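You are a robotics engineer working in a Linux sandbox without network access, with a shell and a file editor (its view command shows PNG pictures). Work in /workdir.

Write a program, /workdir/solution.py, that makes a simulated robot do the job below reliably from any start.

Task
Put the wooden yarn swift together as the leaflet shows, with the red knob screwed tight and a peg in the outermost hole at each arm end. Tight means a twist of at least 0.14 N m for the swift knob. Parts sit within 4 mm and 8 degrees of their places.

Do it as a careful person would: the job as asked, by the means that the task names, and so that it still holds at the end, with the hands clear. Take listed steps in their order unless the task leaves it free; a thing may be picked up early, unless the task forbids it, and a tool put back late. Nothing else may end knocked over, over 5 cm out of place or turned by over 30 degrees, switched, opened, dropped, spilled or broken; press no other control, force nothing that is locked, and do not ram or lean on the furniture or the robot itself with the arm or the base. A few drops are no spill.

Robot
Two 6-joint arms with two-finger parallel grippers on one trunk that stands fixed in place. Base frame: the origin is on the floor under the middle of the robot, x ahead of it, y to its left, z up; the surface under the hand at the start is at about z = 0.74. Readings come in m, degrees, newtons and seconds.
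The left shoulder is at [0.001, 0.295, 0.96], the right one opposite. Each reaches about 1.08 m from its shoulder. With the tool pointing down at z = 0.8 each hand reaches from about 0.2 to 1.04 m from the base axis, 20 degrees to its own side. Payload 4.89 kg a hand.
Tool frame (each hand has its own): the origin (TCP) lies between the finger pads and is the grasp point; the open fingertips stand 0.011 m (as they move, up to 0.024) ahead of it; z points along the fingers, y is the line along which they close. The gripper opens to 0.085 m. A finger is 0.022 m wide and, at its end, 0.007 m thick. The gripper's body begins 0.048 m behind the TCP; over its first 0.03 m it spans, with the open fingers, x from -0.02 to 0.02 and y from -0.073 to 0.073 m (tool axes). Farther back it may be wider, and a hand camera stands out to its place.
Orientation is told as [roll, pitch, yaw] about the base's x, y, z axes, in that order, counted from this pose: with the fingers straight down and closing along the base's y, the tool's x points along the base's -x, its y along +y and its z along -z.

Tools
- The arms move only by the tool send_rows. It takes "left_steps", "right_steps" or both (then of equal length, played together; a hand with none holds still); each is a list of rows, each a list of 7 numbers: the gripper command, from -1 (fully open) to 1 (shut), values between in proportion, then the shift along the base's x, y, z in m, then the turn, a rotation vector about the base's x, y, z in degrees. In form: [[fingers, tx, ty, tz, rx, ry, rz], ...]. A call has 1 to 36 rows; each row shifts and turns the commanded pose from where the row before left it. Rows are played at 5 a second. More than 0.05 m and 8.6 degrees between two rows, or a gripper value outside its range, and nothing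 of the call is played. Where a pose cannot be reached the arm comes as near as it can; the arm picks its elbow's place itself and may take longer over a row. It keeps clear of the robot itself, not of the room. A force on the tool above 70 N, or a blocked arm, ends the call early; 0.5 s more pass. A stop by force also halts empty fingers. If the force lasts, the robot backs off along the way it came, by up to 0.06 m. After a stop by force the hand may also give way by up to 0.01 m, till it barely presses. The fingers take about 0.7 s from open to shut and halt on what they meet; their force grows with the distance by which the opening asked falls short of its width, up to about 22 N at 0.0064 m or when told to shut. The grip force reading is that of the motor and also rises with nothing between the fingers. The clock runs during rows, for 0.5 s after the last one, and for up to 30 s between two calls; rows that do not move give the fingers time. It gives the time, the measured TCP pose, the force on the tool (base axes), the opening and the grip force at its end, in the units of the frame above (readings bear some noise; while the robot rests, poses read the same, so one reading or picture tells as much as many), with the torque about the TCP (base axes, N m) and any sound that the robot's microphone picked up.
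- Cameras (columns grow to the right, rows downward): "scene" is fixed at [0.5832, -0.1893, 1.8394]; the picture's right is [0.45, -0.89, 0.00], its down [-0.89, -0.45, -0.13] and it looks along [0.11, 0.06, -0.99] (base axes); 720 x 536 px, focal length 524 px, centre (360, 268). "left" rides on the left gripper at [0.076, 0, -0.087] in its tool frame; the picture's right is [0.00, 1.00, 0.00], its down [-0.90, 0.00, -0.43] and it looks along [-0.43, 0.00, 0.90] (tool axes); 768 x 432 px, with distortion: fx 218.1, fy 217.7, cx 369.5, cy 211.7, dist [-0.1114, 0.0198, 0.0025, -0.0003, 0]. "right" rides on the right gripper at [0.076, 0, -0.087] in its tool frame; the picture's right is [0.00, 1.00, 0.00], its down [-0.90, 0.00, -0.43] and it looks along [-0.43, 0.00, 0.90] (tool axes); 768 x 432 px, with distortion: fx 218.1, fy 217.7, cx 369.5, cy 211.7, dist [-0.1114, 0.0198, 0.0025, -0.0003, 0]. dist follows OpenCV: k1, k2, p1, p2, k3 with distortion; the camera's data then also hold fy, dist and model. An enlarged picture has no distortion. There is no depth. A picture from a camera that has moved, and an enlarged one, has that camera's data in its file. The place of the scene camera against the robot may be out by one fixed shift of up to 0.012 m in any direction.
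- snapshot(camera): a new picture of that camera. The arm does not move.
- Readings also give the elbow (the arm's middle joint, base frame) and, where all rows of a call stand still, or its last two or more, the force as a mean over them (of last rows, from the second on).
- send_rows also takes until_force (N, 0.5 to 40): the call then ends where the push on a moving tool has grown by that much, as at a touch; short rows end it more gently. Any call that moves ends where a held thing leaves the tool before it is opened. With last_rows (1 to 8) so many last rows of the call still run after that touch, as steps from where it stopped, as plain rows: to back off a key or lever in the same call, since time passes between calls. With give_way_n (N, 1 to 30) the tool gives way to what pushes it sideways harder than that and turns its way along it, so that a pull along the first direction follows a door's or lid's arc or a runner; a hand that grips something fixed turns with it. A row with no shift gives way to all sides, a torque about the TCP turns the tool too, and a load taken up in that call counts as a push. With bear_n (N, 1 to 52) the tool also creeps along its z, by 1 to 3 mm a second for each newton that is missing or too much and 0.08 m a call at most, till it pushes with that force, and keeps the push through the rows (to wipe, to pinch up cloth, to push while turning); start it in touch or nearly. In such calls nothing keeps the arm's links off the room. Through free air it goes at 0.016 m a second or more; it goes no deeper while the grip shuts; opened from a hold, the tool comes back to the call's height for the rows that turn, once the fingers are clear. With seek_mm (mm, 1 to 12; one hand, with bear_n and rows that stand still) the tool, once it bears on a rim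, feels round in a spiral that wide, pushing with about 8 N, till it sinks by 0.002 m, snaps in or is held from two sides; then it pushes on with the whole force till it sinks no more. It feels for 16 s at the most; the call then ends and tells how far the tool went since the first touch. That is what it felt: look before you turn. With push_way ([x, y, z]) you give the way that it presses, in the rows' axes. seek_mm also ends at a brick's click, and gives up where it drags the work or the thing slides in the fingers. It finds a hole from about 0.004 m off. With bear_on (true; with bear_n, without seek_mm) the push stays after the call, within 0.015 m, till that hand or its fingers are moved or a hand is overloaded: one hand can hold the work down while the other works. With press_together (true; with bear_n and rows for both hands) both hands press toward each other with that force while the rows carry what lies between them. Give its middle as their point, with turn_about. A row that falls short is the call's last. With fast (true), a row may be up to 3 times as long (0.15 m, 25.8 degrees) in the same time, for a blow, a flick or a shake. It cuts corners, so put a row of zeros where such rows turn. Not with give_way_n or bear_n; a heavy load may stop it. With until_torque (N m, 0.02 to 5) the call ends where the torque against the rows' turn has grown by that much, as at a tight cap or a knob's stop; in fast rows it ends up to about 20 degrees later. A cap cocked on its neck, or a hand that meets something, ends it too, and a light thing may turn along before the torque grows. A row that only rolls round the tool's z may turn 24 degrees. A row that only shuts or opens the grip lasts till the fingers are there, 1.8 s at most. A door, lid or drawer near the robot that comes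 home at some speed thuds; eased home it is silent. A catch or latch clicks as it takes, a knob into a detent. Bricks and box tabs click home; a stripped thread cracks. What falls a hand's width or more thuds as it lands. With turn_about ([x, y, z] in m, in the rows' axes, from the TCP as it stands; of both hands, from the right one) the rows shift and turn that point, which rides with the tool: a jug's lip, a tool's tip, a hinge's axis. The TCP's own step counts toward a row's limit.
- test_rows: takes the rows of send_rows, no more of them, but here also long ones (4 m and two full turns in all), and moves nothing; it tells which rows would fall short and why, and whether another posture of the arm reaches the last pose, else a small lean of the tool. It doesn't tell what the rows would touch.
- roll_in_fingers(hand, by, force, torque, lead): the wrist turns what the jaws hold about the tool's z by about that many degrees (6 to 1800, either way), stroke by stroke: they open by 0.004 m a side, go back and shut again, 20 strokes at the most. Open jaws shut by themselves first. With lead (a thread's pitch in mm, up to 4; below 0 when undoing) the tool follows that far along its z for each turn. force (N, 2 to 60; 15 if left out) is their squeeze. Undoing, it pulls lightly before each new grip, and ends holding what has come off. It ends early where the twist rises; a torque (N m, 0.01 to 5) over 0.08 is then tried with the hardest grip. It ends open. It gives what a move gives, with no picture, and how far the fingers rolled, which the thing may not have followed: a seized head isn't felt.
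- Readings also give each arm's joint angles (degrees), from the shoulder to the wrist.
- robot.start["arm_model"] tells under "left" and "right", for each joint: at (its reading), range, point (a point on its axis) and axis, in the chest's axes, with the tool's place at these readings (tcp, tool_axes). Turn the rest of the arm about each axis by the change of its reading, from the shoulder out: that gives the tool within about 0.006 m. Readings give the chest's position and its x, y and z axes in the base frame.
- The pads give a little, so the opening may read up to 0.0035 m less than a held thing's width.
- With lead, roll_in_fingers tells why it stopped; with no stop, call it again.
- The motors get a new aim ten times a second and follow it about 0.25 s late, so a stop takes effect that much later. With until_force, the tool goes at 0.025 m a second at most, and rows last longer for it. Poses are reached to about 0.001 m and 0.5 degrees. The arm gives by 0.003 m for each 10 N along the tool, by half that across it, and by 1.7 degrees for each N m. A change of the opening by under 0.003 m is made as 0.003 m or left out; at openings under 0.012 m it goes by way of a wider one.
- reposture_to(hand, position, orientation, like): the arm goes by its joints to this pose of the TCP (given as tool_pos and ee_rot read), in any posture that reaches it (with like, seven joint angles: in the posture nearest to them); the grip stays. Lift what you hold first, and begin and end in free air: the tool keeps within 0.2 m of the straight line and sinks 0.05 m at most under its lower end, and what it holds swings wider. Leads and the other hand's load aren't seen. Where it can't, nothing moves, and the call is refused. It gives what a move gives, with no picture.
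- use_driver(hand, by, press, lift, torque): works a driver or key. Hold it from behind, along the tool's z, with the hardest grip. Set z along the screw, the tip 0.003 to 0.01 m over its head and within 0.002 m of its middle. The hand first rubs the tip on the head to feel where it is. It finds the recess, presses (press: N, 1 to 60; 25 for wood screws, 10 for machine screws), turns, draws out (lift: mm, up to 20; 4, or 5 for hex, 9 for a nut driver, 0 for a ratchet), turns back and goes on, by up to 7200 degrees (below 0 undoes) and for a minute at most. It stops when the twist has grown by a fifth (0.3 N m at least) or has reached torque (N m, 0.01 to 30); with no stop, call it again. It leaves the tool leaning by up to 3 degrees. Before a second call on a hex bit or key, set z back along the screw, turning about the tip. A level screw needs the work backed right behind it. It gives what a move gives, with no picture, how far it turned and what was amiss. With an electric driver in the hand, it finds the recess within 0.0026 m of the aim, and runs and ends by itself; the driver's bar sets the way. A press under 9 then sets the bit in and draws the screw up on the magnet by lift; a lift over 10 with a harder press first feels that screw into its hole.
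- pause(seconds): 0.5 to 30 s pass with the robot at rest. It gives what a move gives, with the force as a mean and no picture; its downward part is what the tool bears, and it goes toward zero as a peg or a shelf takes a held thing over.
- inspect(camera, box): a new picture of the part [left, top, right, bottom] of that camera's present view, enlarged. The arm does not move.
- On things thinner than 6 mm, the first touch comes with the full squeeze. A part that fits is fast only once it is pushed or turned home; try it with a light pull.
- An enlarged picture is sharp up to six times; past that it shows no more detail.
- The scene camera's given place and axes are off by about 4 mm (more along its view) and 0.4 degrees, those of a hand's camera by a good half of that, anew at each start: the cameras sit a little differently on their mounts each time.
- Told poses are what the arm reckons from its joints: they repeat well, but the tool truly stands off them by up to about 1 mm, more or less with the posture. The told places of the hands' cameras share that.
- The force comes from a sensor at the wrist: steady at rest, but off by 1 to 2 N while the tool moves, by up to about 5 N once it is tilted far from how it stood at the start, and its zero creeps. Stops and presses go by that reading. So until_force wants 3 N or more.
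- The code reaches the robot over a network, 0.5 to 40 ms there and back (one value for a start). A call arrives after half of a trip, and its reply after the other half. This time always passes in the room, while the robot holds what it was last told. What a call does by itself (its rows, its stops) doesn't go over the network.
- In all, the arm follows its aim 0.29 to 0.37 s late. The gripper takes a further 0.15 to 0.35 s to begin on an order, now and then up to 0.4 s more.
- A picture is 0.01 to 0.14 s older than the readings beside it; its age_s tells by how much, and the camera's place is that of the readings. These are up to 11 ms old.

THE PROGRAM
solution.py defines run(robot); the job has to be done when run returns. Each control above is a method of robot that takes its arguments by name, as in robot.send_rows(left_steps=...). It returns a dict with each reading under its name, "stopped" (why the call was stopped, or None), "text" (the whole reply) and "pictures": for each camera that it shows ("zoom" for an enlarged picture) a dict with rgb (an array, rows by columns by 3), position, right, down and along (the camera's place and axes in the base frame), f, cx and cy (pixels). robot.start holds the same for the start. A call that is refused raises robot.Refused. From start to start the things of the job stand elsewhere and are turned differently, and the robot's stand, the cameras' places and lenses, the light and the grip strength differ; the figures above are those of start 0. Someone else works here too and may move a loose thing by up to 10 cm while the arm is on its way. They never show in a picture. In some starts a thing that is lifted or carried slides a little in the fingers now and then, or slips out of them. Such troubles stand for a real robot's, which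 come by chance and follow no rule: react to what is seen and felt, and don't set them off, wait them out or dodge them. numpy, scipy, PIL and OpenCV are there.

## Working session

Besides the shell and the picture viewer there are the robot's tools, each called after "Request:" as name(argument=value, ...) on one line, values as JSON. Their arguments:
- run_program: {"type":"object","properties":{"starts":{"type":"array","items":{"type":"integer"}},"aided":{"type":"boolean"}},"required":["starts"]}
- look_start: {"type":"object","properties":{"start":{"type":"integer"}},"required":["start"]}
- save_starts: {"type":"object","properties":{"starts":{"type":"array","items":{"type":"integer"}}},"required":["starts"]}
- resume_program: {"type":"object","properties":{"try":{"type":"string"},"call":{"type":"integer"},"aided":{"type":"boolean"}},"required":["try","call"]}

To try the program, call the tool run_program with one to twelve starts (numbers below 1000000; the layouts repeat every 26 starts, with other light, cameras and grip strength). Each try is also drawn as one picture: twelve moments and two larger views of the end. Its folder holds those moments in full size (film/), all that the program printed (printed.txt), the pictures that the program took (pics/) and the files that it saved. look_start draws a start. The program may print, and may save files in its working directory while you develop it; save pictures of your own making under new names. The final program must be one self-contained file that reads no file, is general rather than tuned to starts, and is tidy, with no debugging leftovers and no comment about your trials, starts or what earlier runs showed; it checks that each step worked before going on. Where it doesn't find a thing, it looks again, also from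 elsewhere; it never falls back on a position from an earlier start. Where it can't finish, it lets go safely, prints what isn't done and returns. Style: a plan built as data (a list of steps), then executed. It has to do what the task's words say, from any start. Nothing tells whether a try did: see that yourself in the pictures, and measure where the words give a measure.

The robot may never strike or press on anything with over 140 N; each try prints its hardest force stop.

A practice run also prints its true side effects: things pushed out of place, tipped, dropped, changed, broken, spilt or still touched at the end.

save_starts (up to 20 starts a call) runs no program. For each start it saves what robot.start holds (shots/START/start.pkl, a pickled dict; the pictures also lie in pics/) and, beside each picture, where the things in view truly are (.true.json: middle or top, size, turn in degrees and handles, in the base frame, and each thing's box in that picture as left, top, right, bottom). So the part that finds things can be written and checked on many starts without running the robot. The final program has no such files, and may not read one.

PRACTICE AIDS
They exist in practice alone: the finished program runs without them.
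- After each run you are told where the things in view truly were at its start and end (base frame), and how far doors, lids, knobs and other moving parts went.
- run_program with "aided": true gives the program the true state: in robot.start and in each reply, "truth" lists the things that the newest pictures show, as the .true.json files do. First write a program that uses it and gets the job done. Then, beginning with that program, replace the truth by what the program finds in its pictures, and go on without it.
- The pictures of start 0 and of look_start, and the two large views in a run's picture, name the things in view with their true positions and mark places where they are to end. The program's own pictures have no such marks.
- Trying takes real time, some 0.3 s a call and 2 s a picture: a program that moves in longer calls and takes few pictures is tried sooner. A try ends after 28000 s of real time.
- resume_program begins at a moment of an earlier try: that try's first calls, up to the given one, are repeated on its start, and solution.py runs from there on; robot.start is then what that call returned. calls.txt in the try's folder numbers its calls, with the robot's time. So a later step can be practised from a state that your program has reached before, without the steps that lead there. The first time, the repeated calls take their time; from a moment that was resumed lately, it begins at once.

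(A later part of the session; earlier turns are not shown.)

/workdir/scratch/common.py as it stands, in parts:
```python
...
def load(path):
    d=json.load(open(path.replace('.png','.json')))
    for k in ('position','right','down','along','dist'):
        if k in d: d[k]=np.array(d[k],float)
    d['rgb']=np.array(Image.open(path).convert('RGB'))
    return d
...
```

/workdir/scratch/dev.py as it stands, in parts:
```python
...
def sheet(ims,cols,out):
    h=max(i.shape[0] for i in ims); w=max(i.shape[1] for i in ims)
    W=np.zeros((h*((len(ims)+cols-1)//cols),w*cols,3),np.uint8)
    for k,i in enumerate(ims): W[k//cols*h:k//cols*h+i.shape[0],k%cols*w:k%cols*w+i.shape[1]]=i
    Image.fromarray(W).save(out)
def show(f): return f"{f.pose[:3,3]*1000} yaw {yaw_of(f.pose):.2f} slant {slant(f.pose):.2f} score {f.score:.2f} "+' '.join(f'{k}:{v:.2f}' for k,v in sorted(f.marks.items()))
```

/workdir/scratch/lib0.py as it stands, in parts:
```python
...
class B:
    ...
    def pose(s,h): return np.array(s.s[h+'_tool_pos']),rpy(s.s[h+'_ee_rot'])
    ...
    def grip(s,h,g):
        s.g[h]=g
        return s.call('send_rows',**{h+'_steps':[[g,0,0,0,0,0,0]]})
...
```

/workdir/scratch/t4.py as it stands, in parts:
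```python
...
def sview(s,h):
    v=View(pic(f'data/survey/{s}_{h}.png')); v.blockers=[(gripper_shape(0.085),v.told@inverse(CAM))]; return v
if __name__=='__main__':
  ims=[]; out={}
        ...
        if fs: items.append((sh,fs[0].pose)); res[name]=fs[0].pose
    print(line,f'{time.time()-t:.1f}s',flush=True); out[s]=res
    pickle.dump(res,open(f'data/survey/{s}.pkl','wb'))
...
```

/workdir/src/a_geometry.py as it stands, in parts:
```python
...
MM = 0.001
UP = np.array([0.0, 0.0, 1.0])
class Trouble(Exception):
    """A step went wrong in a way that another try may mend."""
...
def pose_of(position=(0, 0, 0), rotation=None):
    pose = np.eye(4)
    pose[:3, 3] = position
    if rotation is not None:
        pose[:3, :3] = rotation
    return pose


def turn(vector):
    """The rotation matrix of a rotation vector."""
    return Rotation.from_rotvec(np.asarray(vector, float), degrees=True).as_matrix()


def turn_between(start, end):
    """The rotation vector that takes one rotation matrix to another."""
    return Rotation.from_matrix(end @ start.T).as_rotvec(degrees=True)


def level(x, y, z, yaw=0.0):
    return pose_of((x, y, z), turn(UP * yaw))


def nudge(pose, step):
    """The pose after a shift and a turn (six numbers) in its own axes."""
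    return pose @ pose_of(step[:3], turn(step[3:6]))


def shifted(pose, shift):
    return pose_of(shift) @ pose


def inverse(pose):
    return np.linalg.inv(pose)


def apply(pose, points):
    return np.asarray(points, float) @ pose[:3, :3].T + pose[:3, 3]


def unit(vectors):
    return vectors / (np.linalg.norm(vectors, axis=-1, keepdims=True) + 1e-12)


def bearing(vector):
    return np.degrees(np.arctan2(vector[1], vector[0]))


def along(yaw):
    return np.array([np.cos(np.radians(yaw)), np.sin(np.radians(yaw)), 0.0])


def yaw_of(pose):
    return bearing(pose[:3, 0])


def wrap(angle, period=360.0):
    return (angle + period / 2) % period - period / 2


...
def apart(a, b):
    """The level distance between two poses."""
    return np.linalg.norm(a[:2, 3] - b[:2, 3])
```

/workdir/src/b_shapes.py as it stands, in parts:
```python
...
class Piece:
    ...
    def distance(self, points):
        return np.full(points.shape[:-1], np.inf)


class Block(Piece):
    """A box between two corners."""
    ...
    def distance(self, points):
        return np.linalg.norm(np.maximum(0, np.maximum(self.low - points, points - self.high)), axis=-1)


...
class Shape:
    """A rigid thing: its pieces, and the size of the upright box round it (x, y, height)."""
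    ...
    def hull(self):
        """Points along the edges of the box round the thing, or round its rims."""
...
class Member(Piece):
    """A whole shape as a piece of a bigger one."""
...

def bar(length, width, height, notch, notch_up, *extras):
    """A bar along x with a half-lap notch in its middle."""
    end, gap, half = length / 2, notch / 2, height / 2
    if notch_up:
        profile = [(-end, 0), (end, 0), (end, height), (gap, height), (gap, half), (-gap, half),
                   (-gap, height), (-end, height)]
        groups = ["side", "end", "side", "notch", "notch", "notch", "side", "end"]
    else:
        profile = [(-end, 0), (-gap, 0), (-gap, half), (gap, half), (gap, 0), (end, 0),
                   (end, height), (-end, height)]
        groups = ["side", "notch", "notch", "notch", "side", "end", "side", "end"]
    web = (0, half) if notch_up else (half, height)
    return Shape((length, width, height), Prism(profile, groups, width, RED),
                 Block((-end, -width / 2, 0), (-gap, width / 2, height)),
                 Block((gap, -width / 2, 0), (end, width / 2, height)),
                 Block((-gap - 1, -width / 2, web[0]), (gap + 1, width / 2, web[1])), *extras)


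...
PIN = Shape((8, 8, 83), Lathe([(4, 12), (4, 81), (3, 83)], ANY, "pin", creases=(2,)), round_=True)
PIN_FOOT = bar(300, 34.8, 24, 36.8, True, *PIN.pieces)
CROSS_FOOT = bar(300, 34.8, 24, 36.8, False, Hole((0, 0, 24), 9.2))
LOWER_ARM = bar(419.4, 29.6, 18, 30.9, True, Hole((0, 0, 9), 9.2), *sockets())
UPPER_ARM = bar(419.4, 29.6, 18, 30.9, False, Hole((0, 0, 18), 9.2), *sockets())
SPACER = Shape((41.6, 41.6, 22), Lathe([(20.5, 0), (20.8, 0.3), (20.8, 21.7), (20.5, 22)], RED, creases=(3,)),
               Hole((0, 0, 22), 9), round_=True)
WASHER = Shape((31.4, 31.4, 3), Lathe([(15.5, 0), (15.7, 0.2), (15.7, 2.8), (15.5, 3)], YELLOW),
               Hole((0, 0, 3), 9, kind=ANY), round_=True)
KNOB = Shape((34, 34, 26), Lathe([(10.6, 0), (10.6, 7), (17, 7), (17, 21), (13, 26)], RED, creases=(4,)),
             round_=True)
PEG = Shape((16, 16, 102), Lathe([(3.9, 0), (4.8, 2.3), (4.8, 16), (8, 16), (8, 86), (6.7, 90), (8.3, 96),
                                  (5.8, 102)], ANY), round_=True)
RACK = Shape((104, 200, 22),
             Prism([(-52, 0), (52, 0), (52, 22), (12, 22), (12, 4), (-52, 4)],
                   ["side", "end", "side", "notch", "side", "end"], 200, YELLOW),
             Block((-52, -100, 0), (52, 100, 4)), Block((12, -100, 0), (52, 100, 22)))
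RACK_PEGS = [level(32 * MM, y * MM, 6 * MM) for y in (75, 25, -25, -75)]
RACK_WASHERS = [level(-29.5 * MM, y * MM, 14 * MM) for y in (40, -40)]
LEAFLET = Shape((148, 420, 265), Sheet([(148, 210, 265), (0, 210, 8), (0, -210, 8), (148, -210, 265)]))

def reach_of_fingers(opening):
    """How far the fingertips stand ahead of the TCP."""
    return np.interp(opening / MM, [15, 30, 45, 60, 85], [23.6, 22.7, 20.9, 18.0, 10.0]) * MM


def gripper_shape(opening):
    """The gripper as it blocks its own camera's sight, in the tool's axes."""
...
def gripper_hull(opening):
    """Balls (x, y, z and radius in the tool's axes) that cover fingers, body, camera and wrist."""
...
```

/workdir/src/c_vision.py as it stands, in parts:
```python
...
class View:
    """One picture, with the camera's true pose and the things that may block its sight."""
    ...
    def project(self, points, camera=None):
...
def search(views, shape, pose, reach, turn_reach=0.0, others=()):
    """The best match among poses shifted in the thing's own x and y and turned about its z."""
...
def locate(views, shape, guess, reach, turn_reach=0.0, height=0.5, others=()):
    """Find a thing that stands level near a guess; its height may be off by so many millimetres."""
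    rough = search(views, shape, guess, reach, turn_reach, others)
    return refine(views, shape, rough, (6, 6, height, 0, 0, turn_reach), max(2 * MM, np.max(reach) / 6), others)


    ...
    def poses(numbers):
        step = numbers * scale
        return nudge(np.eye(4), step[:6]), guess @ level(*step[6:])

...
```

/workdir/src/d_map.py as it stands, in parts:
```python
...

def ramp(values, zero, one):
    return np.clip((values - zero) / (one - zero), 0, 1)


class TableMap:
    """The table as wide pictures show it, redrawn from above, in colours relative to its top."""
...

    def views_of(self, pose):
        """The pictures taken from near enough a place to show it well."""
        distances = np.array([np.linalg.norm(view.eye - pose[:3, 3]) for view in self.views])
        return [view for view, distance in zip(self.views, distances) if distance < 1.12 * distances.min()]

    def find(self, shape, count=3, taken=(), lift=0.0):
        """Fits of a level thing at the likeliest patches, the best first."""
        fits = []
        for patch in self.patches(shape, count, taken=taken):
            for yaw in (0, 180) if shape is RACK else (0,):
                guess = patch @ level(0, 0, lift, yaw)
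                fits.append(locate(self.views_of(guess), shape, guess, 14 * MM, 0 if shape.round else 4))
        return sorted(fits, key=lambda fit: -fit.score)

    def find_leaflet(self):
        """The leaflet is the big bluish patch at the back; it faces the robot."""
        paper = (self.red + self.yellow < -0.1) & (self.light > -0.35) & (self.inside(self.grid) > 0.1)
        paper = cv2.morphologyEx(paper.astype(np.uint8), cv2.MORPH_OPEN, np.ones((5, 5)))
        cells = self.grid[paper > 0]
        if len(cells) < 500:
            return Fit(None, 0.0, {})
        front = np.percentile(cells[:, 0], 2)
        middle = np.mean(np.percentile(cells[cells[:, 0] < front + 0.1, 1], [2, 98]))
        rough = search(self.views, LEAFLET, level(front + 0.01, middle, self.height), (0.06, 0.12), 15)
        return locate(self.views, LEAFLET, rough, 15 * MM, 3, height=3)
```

```bash
cd /workdir; cat > scratch/t5.py <<'EOF'
exec(open('/workdir/scratch/t4.py').read().split("if __name__")[0])
for s in range(int(sys.argv[1]),int(sys.argv[2])):
    vs=[sview(s,h) for h in ('left','right')]
    sc=View(pickle.load(open(f'shots/{s}/start.pkl','rb'))['pictures']['scene'])
    line=str(s)
    for views in (vs,[sc],vs+[sc]):
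        r=search(views,LEAFLET,level(1.05,-0.2,0.7405),(0.13,0.22),14)
        f=locate(views[:2],LEAFLET,r,25*MM,4,height=3)
        line+=f' | {f.pose[0,3]:.3f} {f.pose[1,3]:.3f} {yaw_of(f.pose):5.1f} {f.score:.2f}'
    print(line,flush=True)
EOF
python scratch/t5.py 0 18 > scratch/a.txt & python scratch/t5.py 18 36 > scratch/b.txt; wait; cat scratch/a.txt scratch/b.txt
```

```text
0 | 1.029 -0.090   4.8 0.75 | 1.034 -0.085   4.6 1.00 | 1.029 -0.090   4.8 0.75
1 | 1.040 -0.196   2.0 0.81 | 1.054 -0.202   2.6 0.77 | 1.040 -0.196   2.0 0.79
2 | 1.003 -0.247  -0.5 0.85 | 1.003 -0.239  -1.0 1.00 | 1.003 -0.247  -0.5 0.85
3 | 1.031 -0.158   7.0 0.66 | 1.034 -0.169   7.6 1.00 | 1.031 -0.158   7.0 0.66
4 | 1.048 -0.157   0.2 1.00 | 1.052 -0.170   0.5 1.00 | 1.048 -0.157   0.2 1.00
5 | 1.038 -0.032  -1.9 0.99 | 1.038 -0.044  -2.1 1.00 | 1.038 -0.032  -1.9 0.99
6 | 1.038 -0.135   1.7 0.99 | 1.059 -0.139   1.3 1.00 | 1.038 -0.135   1.7 0.99
7 | 0.977 -0.241  -5.3 0.70 | 0.967 -0.243  -5.5 1.00 | 0.977 -0.241  -5.3 0.70
8 | 1.138 -0.111  -0.7 0.97 | 1.148 -0.111  -0.9 0.99 | 1.137 -0.111  -0.7 0.96
9 | 1.106 -0.324  -1.0 0.98 | 1.118 -0.324  -3.2 1.00 | 1.109 -0.323  -2.1 0.99
10 | 1.057 -0.238  -1.2 0.53 | 1.057 -0.255   0.0 1.00 | 1.057 -0.238  -1.2 0.53
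11 | 0.985 -0.139  -6.9 0.94 | 0.989 -0.141  -7.2 1.00 | 0.985 -0.139  -6.9 0.94
12 | 1.028 -0.308  -7.2 0.72 | 1.044 -0.318  -8.2 1.00 | 1.028 -0.308  -7.2 0.72
13 | 1.020 -0.195   4.9 0.92 | 1.009 -0.189   5.3 1.00 | 1.020 -0.195   4.9 0.92
14 | 0.990 -0.217   7.2 0.90 | 0.977 -0.230   7.5 1.00 | 0.990 -0.217   7.2 0.90
15 | 1.027 -0.160  -1.0 0.84 | 1.040 -0.157  -1.2 0.88 | 1.027 -0.160  -1.0 0.84
16 | 1.026 -0.174   3.1 0.71 | 1.026 -0.179   4.4 0.98 | 1.026 -0.174   3.1 0.71
17 | 1.003 -0.281   0.7 0.81 | 0.999 -0.278   1.1 0.98 | 1.003 -0.281   0.7 0.81
18 | 1.051 -0.159   0.4 0.94 | 1.046 -0.158   0.5 0.95 | 1.051 -0.159   0.4 0.94
19 | 1.048 -0.301   4.3 0.68 | 1.044 -0.304   4.1 1.00 | 1.048 -0.301   4.3 0.68
20 | 1.040 -0.164  -1.7 0.76 | 1.049 -0.154  -1.8 1.00 | 1.040 -0.164  -1.7 0.76
21 | 1.046 -0.162   0.1 1.00 | 1.040 -0.151   0.1 1.00 | 1.046 -0.162   0.1 1.00
22 | 0.984 -0.228   0.7 0.99 | 0.980 -0.235   0.6 0.98 | 0.984 -0.228   0.7 0.99
23 | 1.030 -0.210  -4.5 0.58 | 1.020 -0.205  -4.4 1.00 | 1.030 -0.210  -4.5 0.58
24 | 0.941 -0.135   3.0 0.35 | 1.038 -0.132  -1.1 1.00 | 1.032 -0.122  -0.9 1.00
25 | 1.006 -0.169   0.0 0.68 | 1.002 -0.162   0.4 0.99 | 1.006 -0.169   0.0 0.68
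26 | 1.026 -0.087   4.1 0.97 | 1.031 -0.082   4.1 1.00 | 1.026 -0.087   4.1 0.97
27 | 1.040 -0.192   1.8 0.72 | 1.047 -0.176   2.2 1.00 | 1.040 -0.192   1.8 0.72
28 | 0.998 -0.245  -0.5 0.84 | 1.002 -0.248  -0.5 1.00 | 0.998 -0.245  -0.5 0.84
29 | 1.030 -0.156   7.2 0.83 | 1.034 -0.155   7.0 1.00 | 1.030 -0.156   7.2 0.83
30 | 1.047 -0.161   0.2 0.97 | 1.040 -0.157  -0.1 1.00 | 1.047 -0.161   0.2 0.97
31 | 1.040 -0.032  -1.6 0.76 | 1.045 -0.025  -2.2 0.99 | 1.040 -0.032  -1.6 0.76
32 | 0.965 -0.147   3.8 0.37 | 0.986 -0.129   1.3 0.39 | 0.965 -0.147   3.7 0.37
33 | 0.975 -0.243  -5.2 0.98 | 1.002 -0.265  -7.0 0.73 | 0.975 -0.243  -5.2 0.98
34 | 1.135 -0.114  -0.8 0.90 | 1.125 -0.105  -0.6 1.00 | 1.135 -0.114  -0.8 0.90
35 | 1.106 -0.326  -2.0 1.00 | 1.098 -0.317  -2.1 1.00 | 1.106 -0.326  -2.1 1.00
```

```bash
cd /workdir; python - <<'EOF'
p='src/d_map.py'; s=open(p).read()
s=s[:s.index('    def find_leaflet(self):')]+'''    def find_leaflet(self):
        """The leaflet stands somewhere at the back and faces the robot."""
        fits = []
        for x, y in itertools.product((1.04, 0.96, 1.12, 1.2), (-0.16, -0.32, 0.0)):
            rough = search(self.views, LEAFLET, level(x, y, self.height), (0.04, 0.08), 12)
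            fits.append(locate(self.views, LEAFLET, rough, 10 * MM, 2, height=3))
            if fits[-1].score > 0.7:
                break
        return max(fits, key=lambda fit: fit.score)
'''
open(p,'w').write(s)
EOF
python scratch/t4.py 0 18 scratch/a.png > scratch/a.txt 2>&1 & python scratch/t4.py 18 36 scratch/b.png > scratch/b.txt 2>&1; wait; cat scratch/a.txt scratch/b.txt | sed 's/ | /|/g; s/ 0\.\([0-9][0-9]\)/ \1/g'; python -c "
import pickle,numpy as np
print([tuple(np.round(pickle.load(open(f'data/survey/{s}.pkl','rb'))['leaflet'][:2,3],2).tolist()) for s in (6,32,24,10,23)])"
```

```text
0 top [ 56 -0.76  44] leaf 75|rack 73 44|upper 74 28 70|lower 79 32 29|cross 95 45 12|pin 56|knob 62|spacer 73 27 00 7.8s
1 top [ 56 -0.76  43] leaf 79|rack 81 63|upper 87 18 85|lower 87 17 16|cross 96 56 34|pin 88 22|knob 77|spacer 68 34 00 6.2s
2 top [ 57 -0.76  44] leaf 87|rack 72 62|upper 73 82 33|lower 87 26 23|cross 93 79 26|pin 76|knob 83|spacer 79 31 00 6.0s
3 top [ 61 -0.86  34] leaf 66|rack 73 45|upper 91 78 30|lower 87 26 26|cross 94 70|pin 75|knob 72|spacer 89 9.1s
4 top [ 56 -0.76  44] leaf 1.00|rack 82 43|upper 62 37 65|lower 75 26 18|cross 99 55 26|pin 78|knob 78|spacer 93 38 26 5.8s
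5 top [ 56 -0.76  44] leaf 99|rack 79 49|upper 79 33 79|lower 91 23 19|cross 96 57|pin 80|knob 68|spacer 87 36 00 6.3s
6 top [ 56 -0.76  44] leaf 99|rack 83 56|upper 84 24 83|lower 89 35 18|cross 97 54|pin 78|knob 70|spacer 70 46 00 5.5s
7 top [ 56 -0.76  44] leaf 73|rack 69 68|upper 80 62 31|lower 74 29 29|cross 84 47 31|pin 67 31 20|knob 61|spacer 78 49 32 6.4s
8 top [ 66 -0.81  39] leaf 96|rack 84 58|upper 84 35 80|lower 91 21 20|cross 91 53|pin 83|knob 87|spacer 91 00 7.1s
9 top [ 66 -0.81  39] leaf 99|rack 86 50|upper 94 44 84|lower 89 30 29|cross 98 49|pin 67|knob 84|spacer 84 48 00 8.3s
10 top [ 57 -0.81  39] leaf 58|rack 71 47|upper 64 21 78|lower 88 36 17|cross 95 70 23|pin 69 29|knob 72|spacer 84 47 41 8.4s
11 top [ 56 -0.77  44] leaf 94|rack 66 45|upper 89 81 16|lower 82 15 12|cross 97 71 19|pin 73 21|knob 69|spacer 80 41 00 6.8s
12 top [ 61 -0.81  39] leaf 70|rack 82 59|upper 83 21 87|lower 93 22 21|cross 93 45 29|pin 66|knob 81|spacer 78 34 27 6.5s
13 top [ 56 -0.76  44] leaf 92|rack 74 45|upper 73 21 78|lower 82 35 27|cross 92 52|pin 90|knob 62|spacer 89 44 00 6.5s
14 top [ 56 -0.76  44] leaf 90|rack 75 44|upper 68 34 66|lower 80 33 26|cross 89 52 29|pin 82|knob 65|spacer 90 20 00 7.2s
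15 top [ 56 -0.76  44] leaf 84|rack 76 46|upper 70 35 60|lower 68 38 20|cross 96 45|pin 71|knob 80|spacer 93 50 29 5.9s
16 top [ 56 -0.76  44] leaf 76|rack 81 41|upper 91 26 78|lower 83 19 15|cross 93 49 34|pin 72 32|knob 36|spacer 74 40 40 6.4s
17 top [ 56 -0.86  35] leaf 81|rack 61 54|upper 52 43 80|lower 93 36 32|cross 93 70 20|pin 74 22|knob 75|spacer 52 00 7.1s
18 top [ 57 -0.76  44] leaf 94|rack 84 53|upper 97 36 79|lower 82 18 15|cross 91 67 35|pin 67 38|knob 66|spacer 86 23 00 6.7s
19 top [ 61 -0.81  39] leaf 68|rack 84 62|upper 82 43 60|lower 61 31 18|cross 94 80 26|pin 72|knob 60|spacer 76 52 49 8.7s
20 top [ 57 -0.77  44] leaf 76|rack 80 38|upper 75 48 15|lower 56 19 16|cross 79 37 24|pin 48|knob 61|spacer 86 35 00 6.7s
21 top [ 56 -0.76  43] leaf 1.00|rack 85 68|upper 73 26 72|lower 79 24 21|cross 78 40|pin 63|knob 61|spacer 92 43 25 6.9s
22 top [ 56 -0.76  43] leaf 99|rack 80 48|upper 81 70 37|lower 77 34 29|cross 85 53 30|pin 68|knob 60|spacer 62 00 7.7s
23 top [ 57 -0.76  44] leaf 59|rack 77 48|upper 66 30 80|lower 78 29 14|cross 77 74 19|pin 77 23|knob 58|spacer 82 61 57 9.2s
24 top [ 56 -0.76  43] leaf 1.00|rack 65 33|upper 71 36 82|lower 85 28 26|cross 86 54 25|pin 84|knob 68|spacer 98 43 42 6.2s
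25 top [ 56 -0.76  44] leaf 67|rack 63 55|upper 70 53 27|lower 65 29 19|cross 88 39|pin 71|knob 65|spacer 82 40 00 8.4s
26 top [ 56 -0.76  44] leaf 97|rack 80 48|upper 88 65 32|lower 79 31 27|cross 93 54|pin 66|knob 66|spacer 85 41 33 6.7s
27 top [ 56 -0.76  44] leaf 70|rack 82 65|upper 93 65 18|lower 74 18 13|cross 83 57|pin 87|knob 25|spacer 57 26 00 6.1s
28 top [ 56 -0.77  44] leaf 84|rack 81 61|upper 92 45 85|lower 92 39 28|cross 93 66 23|pin 78|knob 69|spacer 73 38 00 6.8s
29 top [ 61 -0.86  34] leaf 84|rack 72 46|upper 82 71 22|lower 72 31 14|cross 91 84 32|pin 67|knob 72|spacer 82 47 00 6.1s
30 top [ 56 -0.76  44] leaf 96|rack 72 38|upper 72 35 80|lower 88 21 19|cross 96 47 31|pin 76|knob 86|spacer 91 36 00 6.8s
31 top [ 56 -0.77  44] leaf 76|rack 78 50|upper 82 27 79|lower 91 31 23|cross 89 62 31|pin 72 34|knob 62|spacer 63 36 00 7.3s
32 top [ 56 -0.76  44] leaf 83|rack 71 58|upper 79 28 75|lower 75 25 25|cross 94 56 18|pin 82|knob 64|spacer 75 27 00 5.8s
33 top [ 56 -0.76  43] leaf 98|rack 74 68|upper 76 32 52|lower 65 29 26|cross 80 56 25|pin 67 28|knob 72|spacer 77 45 34 7.2s
34 top [ 66 -0.82  38] leaf 90|rack 93 57|upper 80 42 76|lower 81 32 30|cross 85 55|pin 83|knob 88|spacer 90 39 8.0s
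35 top [ 66 -0.82  39] leaf 94|rack 94 51|upper 83 26 76|lower 82 28 26|cross 94 63|pin 74|knob 80|spacer 87 47 5.4s
[(1.04, -0.13), (1.03, -0.14), (1.03, -0.12), (1.12, -0.25), (1.03, -0.21)]
```

```bash
cd /workdir; python - <<'EOF'
p='src/d_map.py'; s=open(p).read()
s=s[:s.index('    def views_of(self, pose):')]+'''    def views_of(self, pose):
        """The pictures taken from near enough a place to show it well."""
        distances = np.array([np.linalg.norm(view.eye - pose[:3, 3]) for view in self.views])
        return [view for view, distance in zip(self.views, distances) if distance < 1.12 * distances.min()]

    def find_leaflet(self, scene):
        """The leaflet stands somewhere at the back and faces the robot."""
        fits = []
        for x, y in itertools.product((1.04, 0.96, 1.12, 1.2), (-0.16, -0.32, 0.0)):
            rough = search([scene, *self.views], LEAFLET, level(x, y, self.height), (0.04, 0.08), 12)
            near, far = (locate(views, LEAFLET, rough, 20 * MM, 2, height=3) for views in (self.views, [scene]))
            fits.append(Fit(near.pose if apart(near.pose, far.pose) < 0.03 else far.pose,
                            (near.score + far.score) / 2, {}))
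            if fits[-1].score > 0.75:
                break
        return max(fits, key=lambda fit: fit.score)
'''
open(p,'w').write(s)
p='src/a_geometry.py'; s=open(p).read()
s=s.replace('''def inverse(pose):''','''def raised(pose, height):
    return shifted(pose, UP * height)


def inverse(pose):''')
s=s.replace('''def bearing(vector):''','''def ramp(values, zero, one):
    return np.clip((values - zero) / (one - zero), 0, 1)


def bearing(vector):''')
open(p,'w').write(s)
p='src/d_map.py'; s=open(p).read()
s=s.replace('''def ramp(values, zero, one):
    return np.clip((values - zero) / (one - zero), 0, 1)


''','')
open(p,'w').write(s)
p='src/b_shapes.py'; s=open(p).read()
s=s.replace('''def bar(length,''','''def group(base, members):
    """Several (shape, pose) pairs as one shape that has its origin at the base pose."""
    return Shape((0, 0, 0), *(Member(shape, inverse(base) @ pose) for shape, pose in members))


def bar(length,''')
open(p,'w').write(s)
EOF
cat > src/e_hand.py <<'EOF'


# ---------------------------------------------------------------- the hands

DOWN = np.diag([-1.0, 1.0, -1.0])
WIDEST = 85 * MM


def tool_pose(position, yaw=0.0, lean=0.0):
    """The tool pointing down and leaning toward the yaw; its camera is on the side away from the yaw."""
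    return pose_of(position, turn(UP * yaw) @ turn((0, -lean, 0)) @ DOWN)


class Hand:
    """One arm with its gripper and camera. It keeps track of the pose it was told and of what it holds."""

    def __init__(self, robot, name):
        self.robot, self.name = robot, name
        model = robot.start["arm_model"][name]
        points, axes = np.array(model["point"]), np.array(model["axis"])
        self.base = points[0] + robot.start["chest position"]
        self.sideways = (points[5] - points[0]) @ axes[1]
        self.span = np.linalg.norm(points[3] - points[1]) + np.linalg.norm(points[4] - points[3])
        self.wrist = abs((points[6] - points[5]) @ axes[5])
        self.length = abs((model["tcp"] - points[5]) @ axes[6])
        self.read(robot.start)
        self.aim, self.opening = self.pose, WIDEST
        self.lens = View(robot.start["pictures"][name])
        self.camera, self.mount = inverse(self.pose) @ self.lens.told, np.eye(4)
        self.held, self.hold = None, None

    def read(self, reply):
        angles = reply[f"{self.name}_ee_rot"]
        self.pose = pose_of(reply[f"{self.name}_tool_pos"],
                            Rotation.from_euler("xyz", angles, degrees=True).as_matrix() @ DOWN)
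        self.width = reply[f"{self.name}_width"]
        self.force = np.array(reply[f"{self.name}_force"])

    def posture(self, pose):
        """For a tool pose: the share of its span that the arm needs, its heading and the tool's spin from that."""
        centre = pose[:3, 3] - self.length * pose[:3, 2] - self.base
        heading = bearing(centre) - np.degrees(np.arcsin(np.clip(self.sideways / np.hypot(*centre[:2]), -1, 1)))
        across = along(heading + 90)
        joint = centre - self.sideways * across - self.wrist * unit(np.cross(pose[:3, 2], across))
        upright = pose[:3, :3] @ DOWN
        spin = np.degrees(np.arctan2(upright[1, 0] - upright[0, 1], upright[0, 0] + upright[1, 1]))
        return np.linalg.norm(joint) / self.span, heading, wrap(spin - heading)

    def strain(self, pose):
        """How awkward a pose is for the arm; infinite where it is out of reach."""
        stretch, _, spin = self.posture(pose)
        if not 0.4 < stretch < 0.988 or abs(spin) > 163:
            return np.inf
        return 3 * ramp(stretch, 0.94, 0.988) ** 2 + (spin / 163) ** 2

    def between(self, start, end, pace):
        """Poses on the way from one pose to another; the wrist never turns through its dead angle."""
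        ends = []
        for pose in (start, end):
            _, heading, spin = self.posture(pose)
            lean = turn_between(turn(UP * (heading + spin)) @ DOWN, pose[:3, :3])
            ends.append(np.concatenate([pose[:3, 3], lean, [heading + spin]]))
        change = ends[1] - ends[0]
        count = max(np.linalg.norm(change[:3]) / pace, (np.linalg.norm(change[3:6]) + abs(change[6])) / 8, 1)
        return [pose_of(v[:3], turn(v[3:6]) @ turn(UP * v[6]) @ DOWN)
                for v in np.linspace(*ends, int(np.ceil(count)) + 1)[1:]]

    def play(self, poses, **options):
        """Send the rows that lead through the poses. Returns why the arm stopped early, if it did."""
        fingers = 1 - 2 * self.opening / WIDEST
        for first in range(0, len(poses), 36):
            path = [self.aim, *poses[first:first + 36]]
            rows = [[float(value) for value in (fingers, *(b - a)[:3, 3], *turn_between(a[:3, :3], b[:3, :3]))]
                    for a, b in zip(path, path[1:])]
            reply = self.robot.send_rows(**{f"{self.name}_steps": rows}, **options)
            self.read(reply)
            astray = np.linalg.norm((self.pose - path[-1])[:3, 3]) > 3 * MM
            self.aim = self.pose if reply["stopped"] or astray else path[-1]
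            self.check_hold()
            if reply["stopped"]:
                return reply["stopped"]
        return None

    def check_hold(self):
        if self.held and self.width < self.held.shape.size[1] - 7 * MM:
            lost, self.held = self.held, None
            lost.pose = self.pose @ self.hold
            raise Trouble(f"the {lost.name} slipped out of the fingers")

    def move(self, *targets, pace=40 * MM):
        """Go through free air and come to rest."""
        stops = [self.aim, *targets]
        path = [pose for a, b in zip(stops, stops[1:]) for pose in self.between(a, b, pace)]
        stopped = self.play(path + path[-1:] * 2)
        if stopped or np.linalg.norm((self.pose - targets[-1])[:3, 3]) > 5 * MM:
            raise Trouble(f"the {self.name} hand did not get where it was sent ({stopped})")

    def feel(self, target, pace, force=4.0):
        """Go slowly toward a pose and stop at a touch. Returns whether there was one."""
        return self.play(self.between(self.aim, target, pace), until_force=force) is not None

    def set_opening(self, opening):
        self.opening = min(opening, WIDEST)
        self.play([self.aim])

    def view(self, picture):
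        view = View(picture, self.mount)
        view.tool = view.told @ inverse(self.camera)
        view.blockers.append((gripper_shape(self.width), view.tool))
        return view

    def overview(self):
        return self.view(self.robot.snapshot(camera=self.name)["pictures"][self.name])

    def close_up(self, points):
        """An enlarged picture of the region round some points."""
        pixels = self.lens.project(points, self.pose @ self.camera @ self.mount)
        low, high = np.clip(pixels.min(0), 0, self.lens.size), np.clip(pixels.max(0), 0, self.lens.size)
        half = np.minimum(np.maximum((high - low) / 2 + 8, 50), self.lens.size / 2)
        middle = np.clip((low + high) / 2, half, self.lens.size - half)
        box = [int(round(value)) for value in (*(middle - half), *(middle + half))]
        return self.view(self.robot.inspect(camera=self.name, box=box)["pictures"]["zoom"])
EOF
cat > src/f_bench.py <<'EOF'


# ---------------------------------------------------------------- what is where

class Thing:
    def __init__(self, name, shape):
        self.name, self.shape = name, shape
        self.pose, self.seated, self.racked = None, False, False


def twins(shape, pose):
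    """The poses in which a thing looks the same as in this one."""
    return [pose @ level(0, 0, 0, yaw) for yaw in range(0, 360, 15 if shape.round else 180)]


def middle_of(shape, pose, margin=0.0):
    """Points round the part of a thing that a close-up has to show."""
    half = np.minimum(shape.size[:2] / 2, 0.11 if shape is RACK else 0.05) + margin
    top = PIN.height if shape is PIN_FOOT else shape.height
    return apply(pose, list(itertools.product((-half[0], half[0]), (-half[1], half[1]), (0, top))))


class Bench:
    """The table, the things on it and the room between them."""

    def __init__(self):
        kit = [("rack", RACK), ("upper arm", UPPER_ARM), ("lower arm", LOWER_ARM), ("cross foot", CROSS_FOOT),
               ("pin foot", PIN_FOOT), ("knob", KNOB), ("spacer", SPACER), ("leaflet", LEAFLET)]
        self.things = [Thing(*entry) for entry in kit + [("washer", WASHER)] * 2 + [("peg", PEG)] * 4]
        self.height, self.map = 0.74, None

    def one(self, shape):
        return next(thing for thing in self.things if thing.shape is shape)

    def besides(self, *left_out):
        """Shape and pose of each thing whose place is known, except these."""
        return [(thing.shape, thing.pose) for thing in self.things if thing.pose is not None and thing not in left_out]

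    def near(self, pose, *left_out):
        """The things that may show beside or in front of something at a pose."""
        return [(shape, place) for shape, place in self.besides(*left_out) if shape.distance(place, pose[:3, 3]) < 0.13]

    def shift(self, things, old, new):
        """Things that move as one went from an old pose to a new one."""
        for thing in things:
            thing.pose = new @ inverse(old) @ thing.pose

    def swift(self):
        return [thing for thing in self.things if thing.seated]

    def gap(self, balls, *left_out):
        """The least distance between some balls and the things."""
        middle = balls[:, :3].mean(0)
        extent = np.linalg.norm(balls[:, :3] - middle, axis=1).max() + 0.1
        return min([0.05] + [np.min(shape.distance(pose, balls[:, :3]) - balls[:, 3])
                             for shape, pose in self.besides(*left_out) if shape.distance(pose, middle) < extent])

    def room(self, tool, opening, *left_out):
        """How near the gripper comes to anything. Its fingertips may go right down to the table."""
        balls = gripper_hull(opening)
        balls[:, :3] = apply(tool, balls[:, :3])
        above = balls[:, 2] - balls[:, 3] - self.height + np.where(balls[:, 3] > 0, -5 * MM, 12 * MM)
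        return min(self.gap(balls, *left_out), above.min())

    def room_for(self, thing, pose):
        """How near a carried thing comes to anything else."""
        points = apply(pose, thing.shape.hull())
        return min(self.gap(np.pad(points, ((0, 0), (0, 1))), thing), points[:, 2].min() - self.height)


# ---------------------------------------------------------------- ways to grip

# tool: the tool's pose in the thing's axes before the fingers shut; hold: the thing's pose in the tool's axes after.
Grip = namedtuple("Grip", "tool hold width cost")

# The height at which the pads meet a thing, how far the fingertips reach below that, and the least height of the tips.
PADS = {SPACER: (14, 9, 3), KNOB: (15, 8, 3), WASHER: (1.5, 3, -4), PEG: (74, 23.5, 0)}


def pitched_grip(shape, lean, pads, offset=0.0):
    """A grip across the thing's y, with the tool leaning about the line along which the fingers close."""
    height, depth, lowest = np.array(pads) * MM
    slope = np.radians(abs(lean))
    depth = min(depth, (height - lowest - 11 * MM * np.sin(slope)) / np.cos(slope))
    tool = nudge(tool_pose((offset, 0, height), 0, lean), (0, 0, depth - reach_of_fingers(shape.size[1]), 0, 0, 0))
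    return Grip(tool, inverse(tool), shape.size[1], abs(lean) / 12)


def rolled_grip(grip, shape, lean):
    """A grip on a bar with the tool leaning sideways; the bar tips to suit the pads as they shut."""
    edge = pose_of((0, -np.sign(lean) * shape.size[1] / 2, 0))
    tool = edge @ pose_of(rotation=turn((lean, 0, 0))) @ inverse(edge) @ grip.tool
    slope = np.radians(abs(lean))
    overhang = shape.size[1] * (np.cos(slope) - 1) + shape.height * np.sin(slope)
    return Grip(tool, grip.hold, grip.width + 2 * overhang, grip.cost + 2 + abs(lean) / 8)


def grips_of(shape, loose=False):
    """The grips with which a thing can be put on the swift or, if loose, merely be moved."""
    if shape.round:
        steepest = {WASHER: 10, KNOB: 45 if loose else 0}.get(shape, 45)
        leans = [lean for lean in (0, 10, -10, 18, -18, 26, -26, 35, -35, 45, -45) if abs(lean) <= steepest]
        return [pitched_grip(shape, lean, PADS[shape]) for lean in leans]
    pads = (shape.height / MM / 2 + 2, shape.height / MM / 2 - 2, 3)
    ways = [(35, 0), (35, 12), (35, -12)] + [(-38, 0), (-38, 15), (-38, 28), (38, -28)] * loose
    grips = [pitched_grip(shape, lean, pads, offset * MM) for offset, lean in ways]
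    upright = [grip for grip, (_, lean) in zip(grips, ways) if lean == 0]
    return grips + [rolled_grip(grip, shape, lean) for grip in upright for lean in (12, -12, 20, -20, 28, -28)]
EOF
```

```text
(no output)
```

```bash
cd /workdir; python - <<'EOF'
p='src/f_bench.py'; s=open(p).read()
s=s.replace('''        above = balls[:, 2] - balls[:, 3] - self.height + np.where(balls[:, 3] > 0, -5 * MM, 12 * MM)
        return min(self.gap(balls, *left_out), above.min())
''','''        above = balls[:, 2] - balls[:, 3] - self.height
        return min(self.gap(balls, *left_out), above[balls[:, 3] > 0].min() - 5 * MM) if above.min() > 0 else 0.0
''')
s=s.replace('''    tool = edge @ pose_of(rotation=turn((lean, 0, 0))) @ inverse(edge) @ grip.tool
    slope = np.radians(abs(lean))
    overhang = shape.size[1] * (np.cos(slope) - 1) + shape.height * np.sin(slope)
    return Grip(tool, grip.hold, grip.width + 2 * overhang, grip.cost + 2 + abs(lean) / 8)
''','''    slope = np.radians(abs(lean))
    overhang = shape.size[1] * (np.cos(slope) - 1) + shape.height * np.sin(slope)
    higher = raised(grip.tool, max(0.0, 14 * MM * np.tan(slope) - 3.5 * MM))
    tool = edge @ pose_of(rotation=turn((lean, 0, 0))) @ inverse(edge) @ higher
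    return Grip(nudge(tool, (0, np.sign(lean) * overhang / 2, 0, 0, 0, 0)), inverse(higher),
                grip.width + overhang, grip.cost + 2 + abs(lean) / 8)
''')
s+='''

Stance = namedtuple("Stance", "cost pose opening")


def best_stance(bench, hand, thing, poses, tool, width, lift):
    """Of several poses for a thing, the one where the hand has most reach and room, and the opening to use."""
    strains = [hand.strain(pose @ tool) + hand.strain(raised(pose @ tool, lift)) for pose in poses]
    best = Stance(np.inf, None, None)
    for index in np.argsort(strains):
        if strains[index] >= best.cost:
            break
        low = poses[index] @ tool
        for margin in np.array([7, 4.5, 2.5]) * MM:
            opening = width + 2 * margin
            room = min(bench.room(raised(low, height), gap, thing)
                       for height, gap in ((0, width), (0, opening), (0.02, opening), (0.045, opening)))
            cost = strains[index] + 6 * ramp(min(room, margin), 7 * MM, 0) ** 2 + ramp(room, 15 * MM, 0)
            if room > 1.5 * MM and cost < best.cost:
                best = Stance(cost, poses[index], opening)
            if room > margin:
                break
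    return best


# ---------------------------------------------------------------- where to build

def footprint_gap(thing, points):
    """The distance, seen from above, from points to a thing."""
    local = (points[..., :2] - thing.pose[:2, 3]) @ thing.pose[:2, :2]
    if thing.shape.round:
        return np.linalg.norm(points[..., :2] - apply(thing.pose, UP * thing.shape.height / 2)[:2], axis=-1) \\
            - thing.shape.size[0] / 2
    if thing.shape is LEAFLET:
        local = local - (LEAFLET.size[0] / 2, 0)
    return np.linalg.norm(np.maximum(np.abs(local) - thing.shape.size[:2] / 2, 0), axis=-1)


def spine(shape, places, yaw=0.0):
    """For places (x, y, yaw), points along the middle line of a thing that lies there."""
    half = (shape.size[0] - shape.size[1]) / 2 + 6 * MM * (not shape.round)
    angles = np.radians(places[:, 2] + yaw)
    steps = np.linspace(-half, half, 1 + int(half / 0.012))
    return places[:, None, :2] + steps[:, None] * np.stack([np.cos(angles), np.sin(angles)], 1)[:, None]


def overreach(hand, points, reach):
    """How much farther than so far from the arm's base some points lie."""
    return np.linalg.norm(points[..., :2] - hand.base[:2], axis=-1) - reach


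def places_on(bench, step, yaws):
    front, right, left = bench.map.top
    return np.array(list(itertools.product(np.arange(front, front + 0.42, step), np.arange(right, left, step), yaws)))


def choose_site(bench, hands):
    """The best spots to build on, each with the loose things that would be in the way there."""
    foot, rack = bench.one(PIN_FOOT), bench.one(RACK)
    places = np.vstack([[*foot.pose[:2, 3], yaw_of(foot.pose)], places_on(bench, 0.01, np.arange(0, 180, 7.5))])
    far = np.max([overreach(hand, places, 0.85) for hand in hands], 0)
    moved = (np.arange(len(places)) > 0)[far < 0.035]
    places, far = places[far < 0.035], far[far < 0.035]
    bars = [(shape, spine(shape, places, yaw)) for shape, yaw in YAWS.items()]
    pegger = min(hands, key=lambda hand: overreach(hand, rack.pose[:3, 3], 0))
    farthest = np.max([overreach(pegger, points, 0.90).max(1) for _, points in bars[2:]], 0)
    inside = np.min([bench.map.inside(points).min(1) - shape.size[1] / 2 for shape, points in bars[:2]], 0)
    costs = 1.0 * moved + 2 * ramp(far, 0, 0.035) ** 2 + 3 * ramp(farthest, 0, 0.13) + 2 * ramp(inside, 0.05, 0.01) ** 2
    costs[(farthest > 0.13) | (inside < 0.008)] = np.inf
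    blocked = {}
    earlier = {CROSS_FOOT: 1, SPACER: 2, LOWER_ARM: 2, UPPER_ARM: 3, KNOB: 4, RACK: 4, LEAFLET: 4}
    for thing in (thing for thing in bench.things if thing.shape in earlier):
        gap = np.min([footprint_gap(thing, points).min(1) - shape.size[1] / 2
                      for shape, points in bars[:earlier[thing.shape]]], 0)
        least = 0.03 if thing.shape in (RACK, LEAFLET) else 0.018
        crowding = 1.5 * ramp(gap, least + 0.035, least) ** 2
        blocked[thing] = gap < least
        costs += np.where(blocked[thing], np.inf if thing.shape in (RACK, LEAFLET) else 4 - thing.shape.round, crowding)
    return [(level(*places[i, :2], bench.height, places[i, 2]), [thing for thing in blocked if blocked[thing][i]])
            for i in np.argsort(costs)[:400:10] if np.isfinite(costs[i])]


def free_spots(bench, hands, thing, site):
    """Places to put a thing down, away from the site and from other things, the handiest first."""
    shape = thing.shape
    places = places_on(bench, 0.015, [0] if shape.round else np.arange(0, 180, 10))
    places = places[np.min([overreach(hand, places, 0.86) for hand in hands], 0) < 0]
    points = spine(shape, places)
    others = [other for other in bench.things if other.pose is not None and other is not thing and not other.racked]
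    for bar_shape, yaw in list(YAWS.items())[:4 if shape in (KNOB, WASHER, PEG) else 3 if shape is UPPER_ARM else 2]:
        others.append(Thing("site", bar_shape))
        others[-1].pose = site @ level(0, 0, 0, yaw)
    gap = np.min([footprint_gap(other, points).min(1) for other in others], 0) - shape.size[1] / 2
    inside = bench.map.inside(points).min(1) - shape.size[1] / 2
    costs = 3 * ramp(gap, 0.06, 0.02) ** 2 + 2 * ramp(inside, 0.06, 0.01) ** 2 \\
        + 3 * np.linalg.norm(places[:, :2] - thing.pose[:2, 3], axis=1)
    costs[(gap < 0.02) | (inside < 0.01)] = np.inf
    return [level(*places[i, :2], bench.height, places[i, 2]) for i in np.argsort(costs)[:60:6] if np.isfinite(costs[i])]
'''
open(p,'w').write(s)
p='src/b_shapes.py'; s=open(p).read()
s=s.replace('''             Block((-52, -100, 0), (52, 100, 4)), Block((12, -100, 0), (52, 100, 22)))''','''             Block((-52, -100, 0), (52, 100, 4)), Block((12, -100, 0), (52, 100, 22)),
             *(Block((-50.5, y - 7, 0), (-8.5, y + 7, 14)) for y in (40, -40)))''')
s=s.replace('''

def reach_of_fingers''','''
# How the bars are turned against the pin foot, in the order in which they go on.
YAWS = {PIN_FOOT: 0, CROSS_FOOT: 90, LOWER_ARM: 45, UPPER_ARM: 135}


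def reach_of_fingers''')
open(p,'w').write(s)
EOF
cat > scratch/t6.py <<'EOF'
exec(open('/workdir/scratch/t4.py').read().split("if __name__")[0])
class R: pass
ims=[]
def bench_of(s):
    r=R(); r.start=pickle.load(open(f'shots/{s}/start.pkl','rb'))
    hands=[Hand(r,h) for h in ('left','right')]
    res=pickle.load(open(f'data/survey/{s}.pkl','rb'))
    b=Bench(); b.height=0.7405; b.map=TableMap([sview(s,h) for h in ('left','right')],0.7405)
    for k,sh in dict(rack=RACK,upper=UPPER_ARM,lower=LOWER_ARM,cross=CROSS_FOOT,pin=PIN_FOOT,knob=KNOB,spacer=SPACER,leaflet=LEAFLET).items():
        p=res[k]; b.one(sh).pose=level(p[0,3],p[1,3],b.height,yaw_of(p))
    for sh,pl in ((PEG,RACK_PEGS),(WASHER,RACK_WASHERS)):
        for t,p in zip([t for t in b.things if t.shape is sh],pl): t.pose=b.one(RACK).pose@p; t.racked=True
    return b,hands
if __name__=='__main__':
  for s in range(26):
    b,hands=bench_of(s); M=b.map; t=time.time()
    sites=choose_site(b,hands); site,bl=sites[0]
    spots=[free_spots(b,hands,x,site) for x in bl]
    print(s,len(sites),site[:2,3]*1000,round(yaw_of(site)),[x.name for x in bl],[len(x) for x in spots],'moved',round(apart(site,b.one(PIN_FOOT).pose),3),f'{time.time()-t:.1f}s')
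    o=np.clip(np.exp(np.dstack([M.light+(2*M.red+M.yellow)/3,M.light+(M.yellow-M.red)/3,M.light-(M.red+2*M.yellow)/3]))*160,0,255).astype(np.uint8).copy()
    c=lambda P:((np.array(P)[...,:2]-M.CORNER)/M.CELL)[...,::-1].round().astype(np.int32)
    items=[(sh,site@level(0,0,0,y),(0,255,0) if i<2 else (0,128,255)) for i,(sh,y) in enumerate(YAWS.items())]+[(x.shape,sp[0],(255,0,255)) for x,sp in zip(bl,spots) if sp]
    for sh,p,col in items:
        cv2.polylines(o,[c(apply(p,np.array([[1,1,0],[1,-1,0],[-1,-1,0],[-1,1,0]])*sh.size/2))],True,col,2)
    o=o[::-1,::-1][60:320,50:550].copy(); cv2.putText(o,str(s),(5,25),0,0.8,(0,255,255),2); ims.append(cv2.resize(o,None,fx=0.7,fy=0.7,interpolation=cv2.INTER_AREA))
  sheet(ims,5,'scratch/a.png')
EOF
rm scratch/a.png; python scratch/t6.py
```

```text
0 40 [ 745.  -112.5] 68 ['lower arm'] [10] moved 0.04 0.5s
1 40 [ 715.  -142.5] 135 ['spacer'] [10] moved 0.189 0.3s
2 40 [ 717.5 -120. ] 135 ['lower arm'] [10] moved 0.181 0.5s
3 40 [ 752.5 -125. ] 135 ['lower arm'] [10] moved 0.173 0.4s
4 40 [782.5 -80. ] 120 [] [] moved 0.156 0.3s
5 40 [725.  -92.5] 128 ['lower arm'] [10] moved 0.167 0.5s
6 40 [742.5   0. ] 90 ['lower arm'] [10] moved 0.319 0.5s
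7 40 [735.  -87.5] 120 ['lower arm'] [10] moved 0.168 0.5s
8 10 [802.5 -10. ] 45 ['lower arm', 'knob'] [7, 10] moved 0.204 0.3s
9 10 [802.5 -40. ] 135 ['lower arm', 'spacer'] [10, 10] moved 0.307 0.3s
10 40 [ 717.5 -102.5] 135 ['lower arm'] [10] moved 0.252 0.5s
11 40 [722.5 -55. ] 128 ['lower arm'] [10] moved 0.093 0.5s
12 40 [775.   37.5] 45 ['lower arm', 'knob'] [10, 10] moved 0.216 0.4s
13 40 [ 715. -140.] 135 ['upper arm'] [10] moved 0.147 0.5s
14 40 [705.   87.5] 45 ['lower arm'] [10] moved 0.354 0.5s
15 40 [785.  -62.5] 112 [] [] moved 0.177 0.3s
16 40 [722.5  12.5] 135 ['lower arm'] [10] moved 0.12 0.5s
17 40 [ 735.  -102.5] 120 ['lower arm'] [10] moved 0.214 0.5s
18 40 [737.5 -17.5] 53 ['lower arm'] [10] moved 0.306 0.5s
19 40 [742.5 -82.5] 135 ['lower arm'] [10] moved 0.171 0.4s
20 40 [787.5 -35. ] 45 [] [] moved 0.128 0.3s
21 40 [775.  -32.5] 135 [] [] moved 0.123 0.3s
22 40 [ 742.5 -100. ] 98 ['spacer'] [10] moved 0.069 0.3s
23 40 [ 737.5 -147.5] 68 [] [] moved 0.11 0.3s
24 40 [725.  112.5] 135 ['lower arm'] [10] moved 0.423 0.5s
25 40 [745. -80.] 112 ['lower arm'] [10] moved 0.15 0.5s
```

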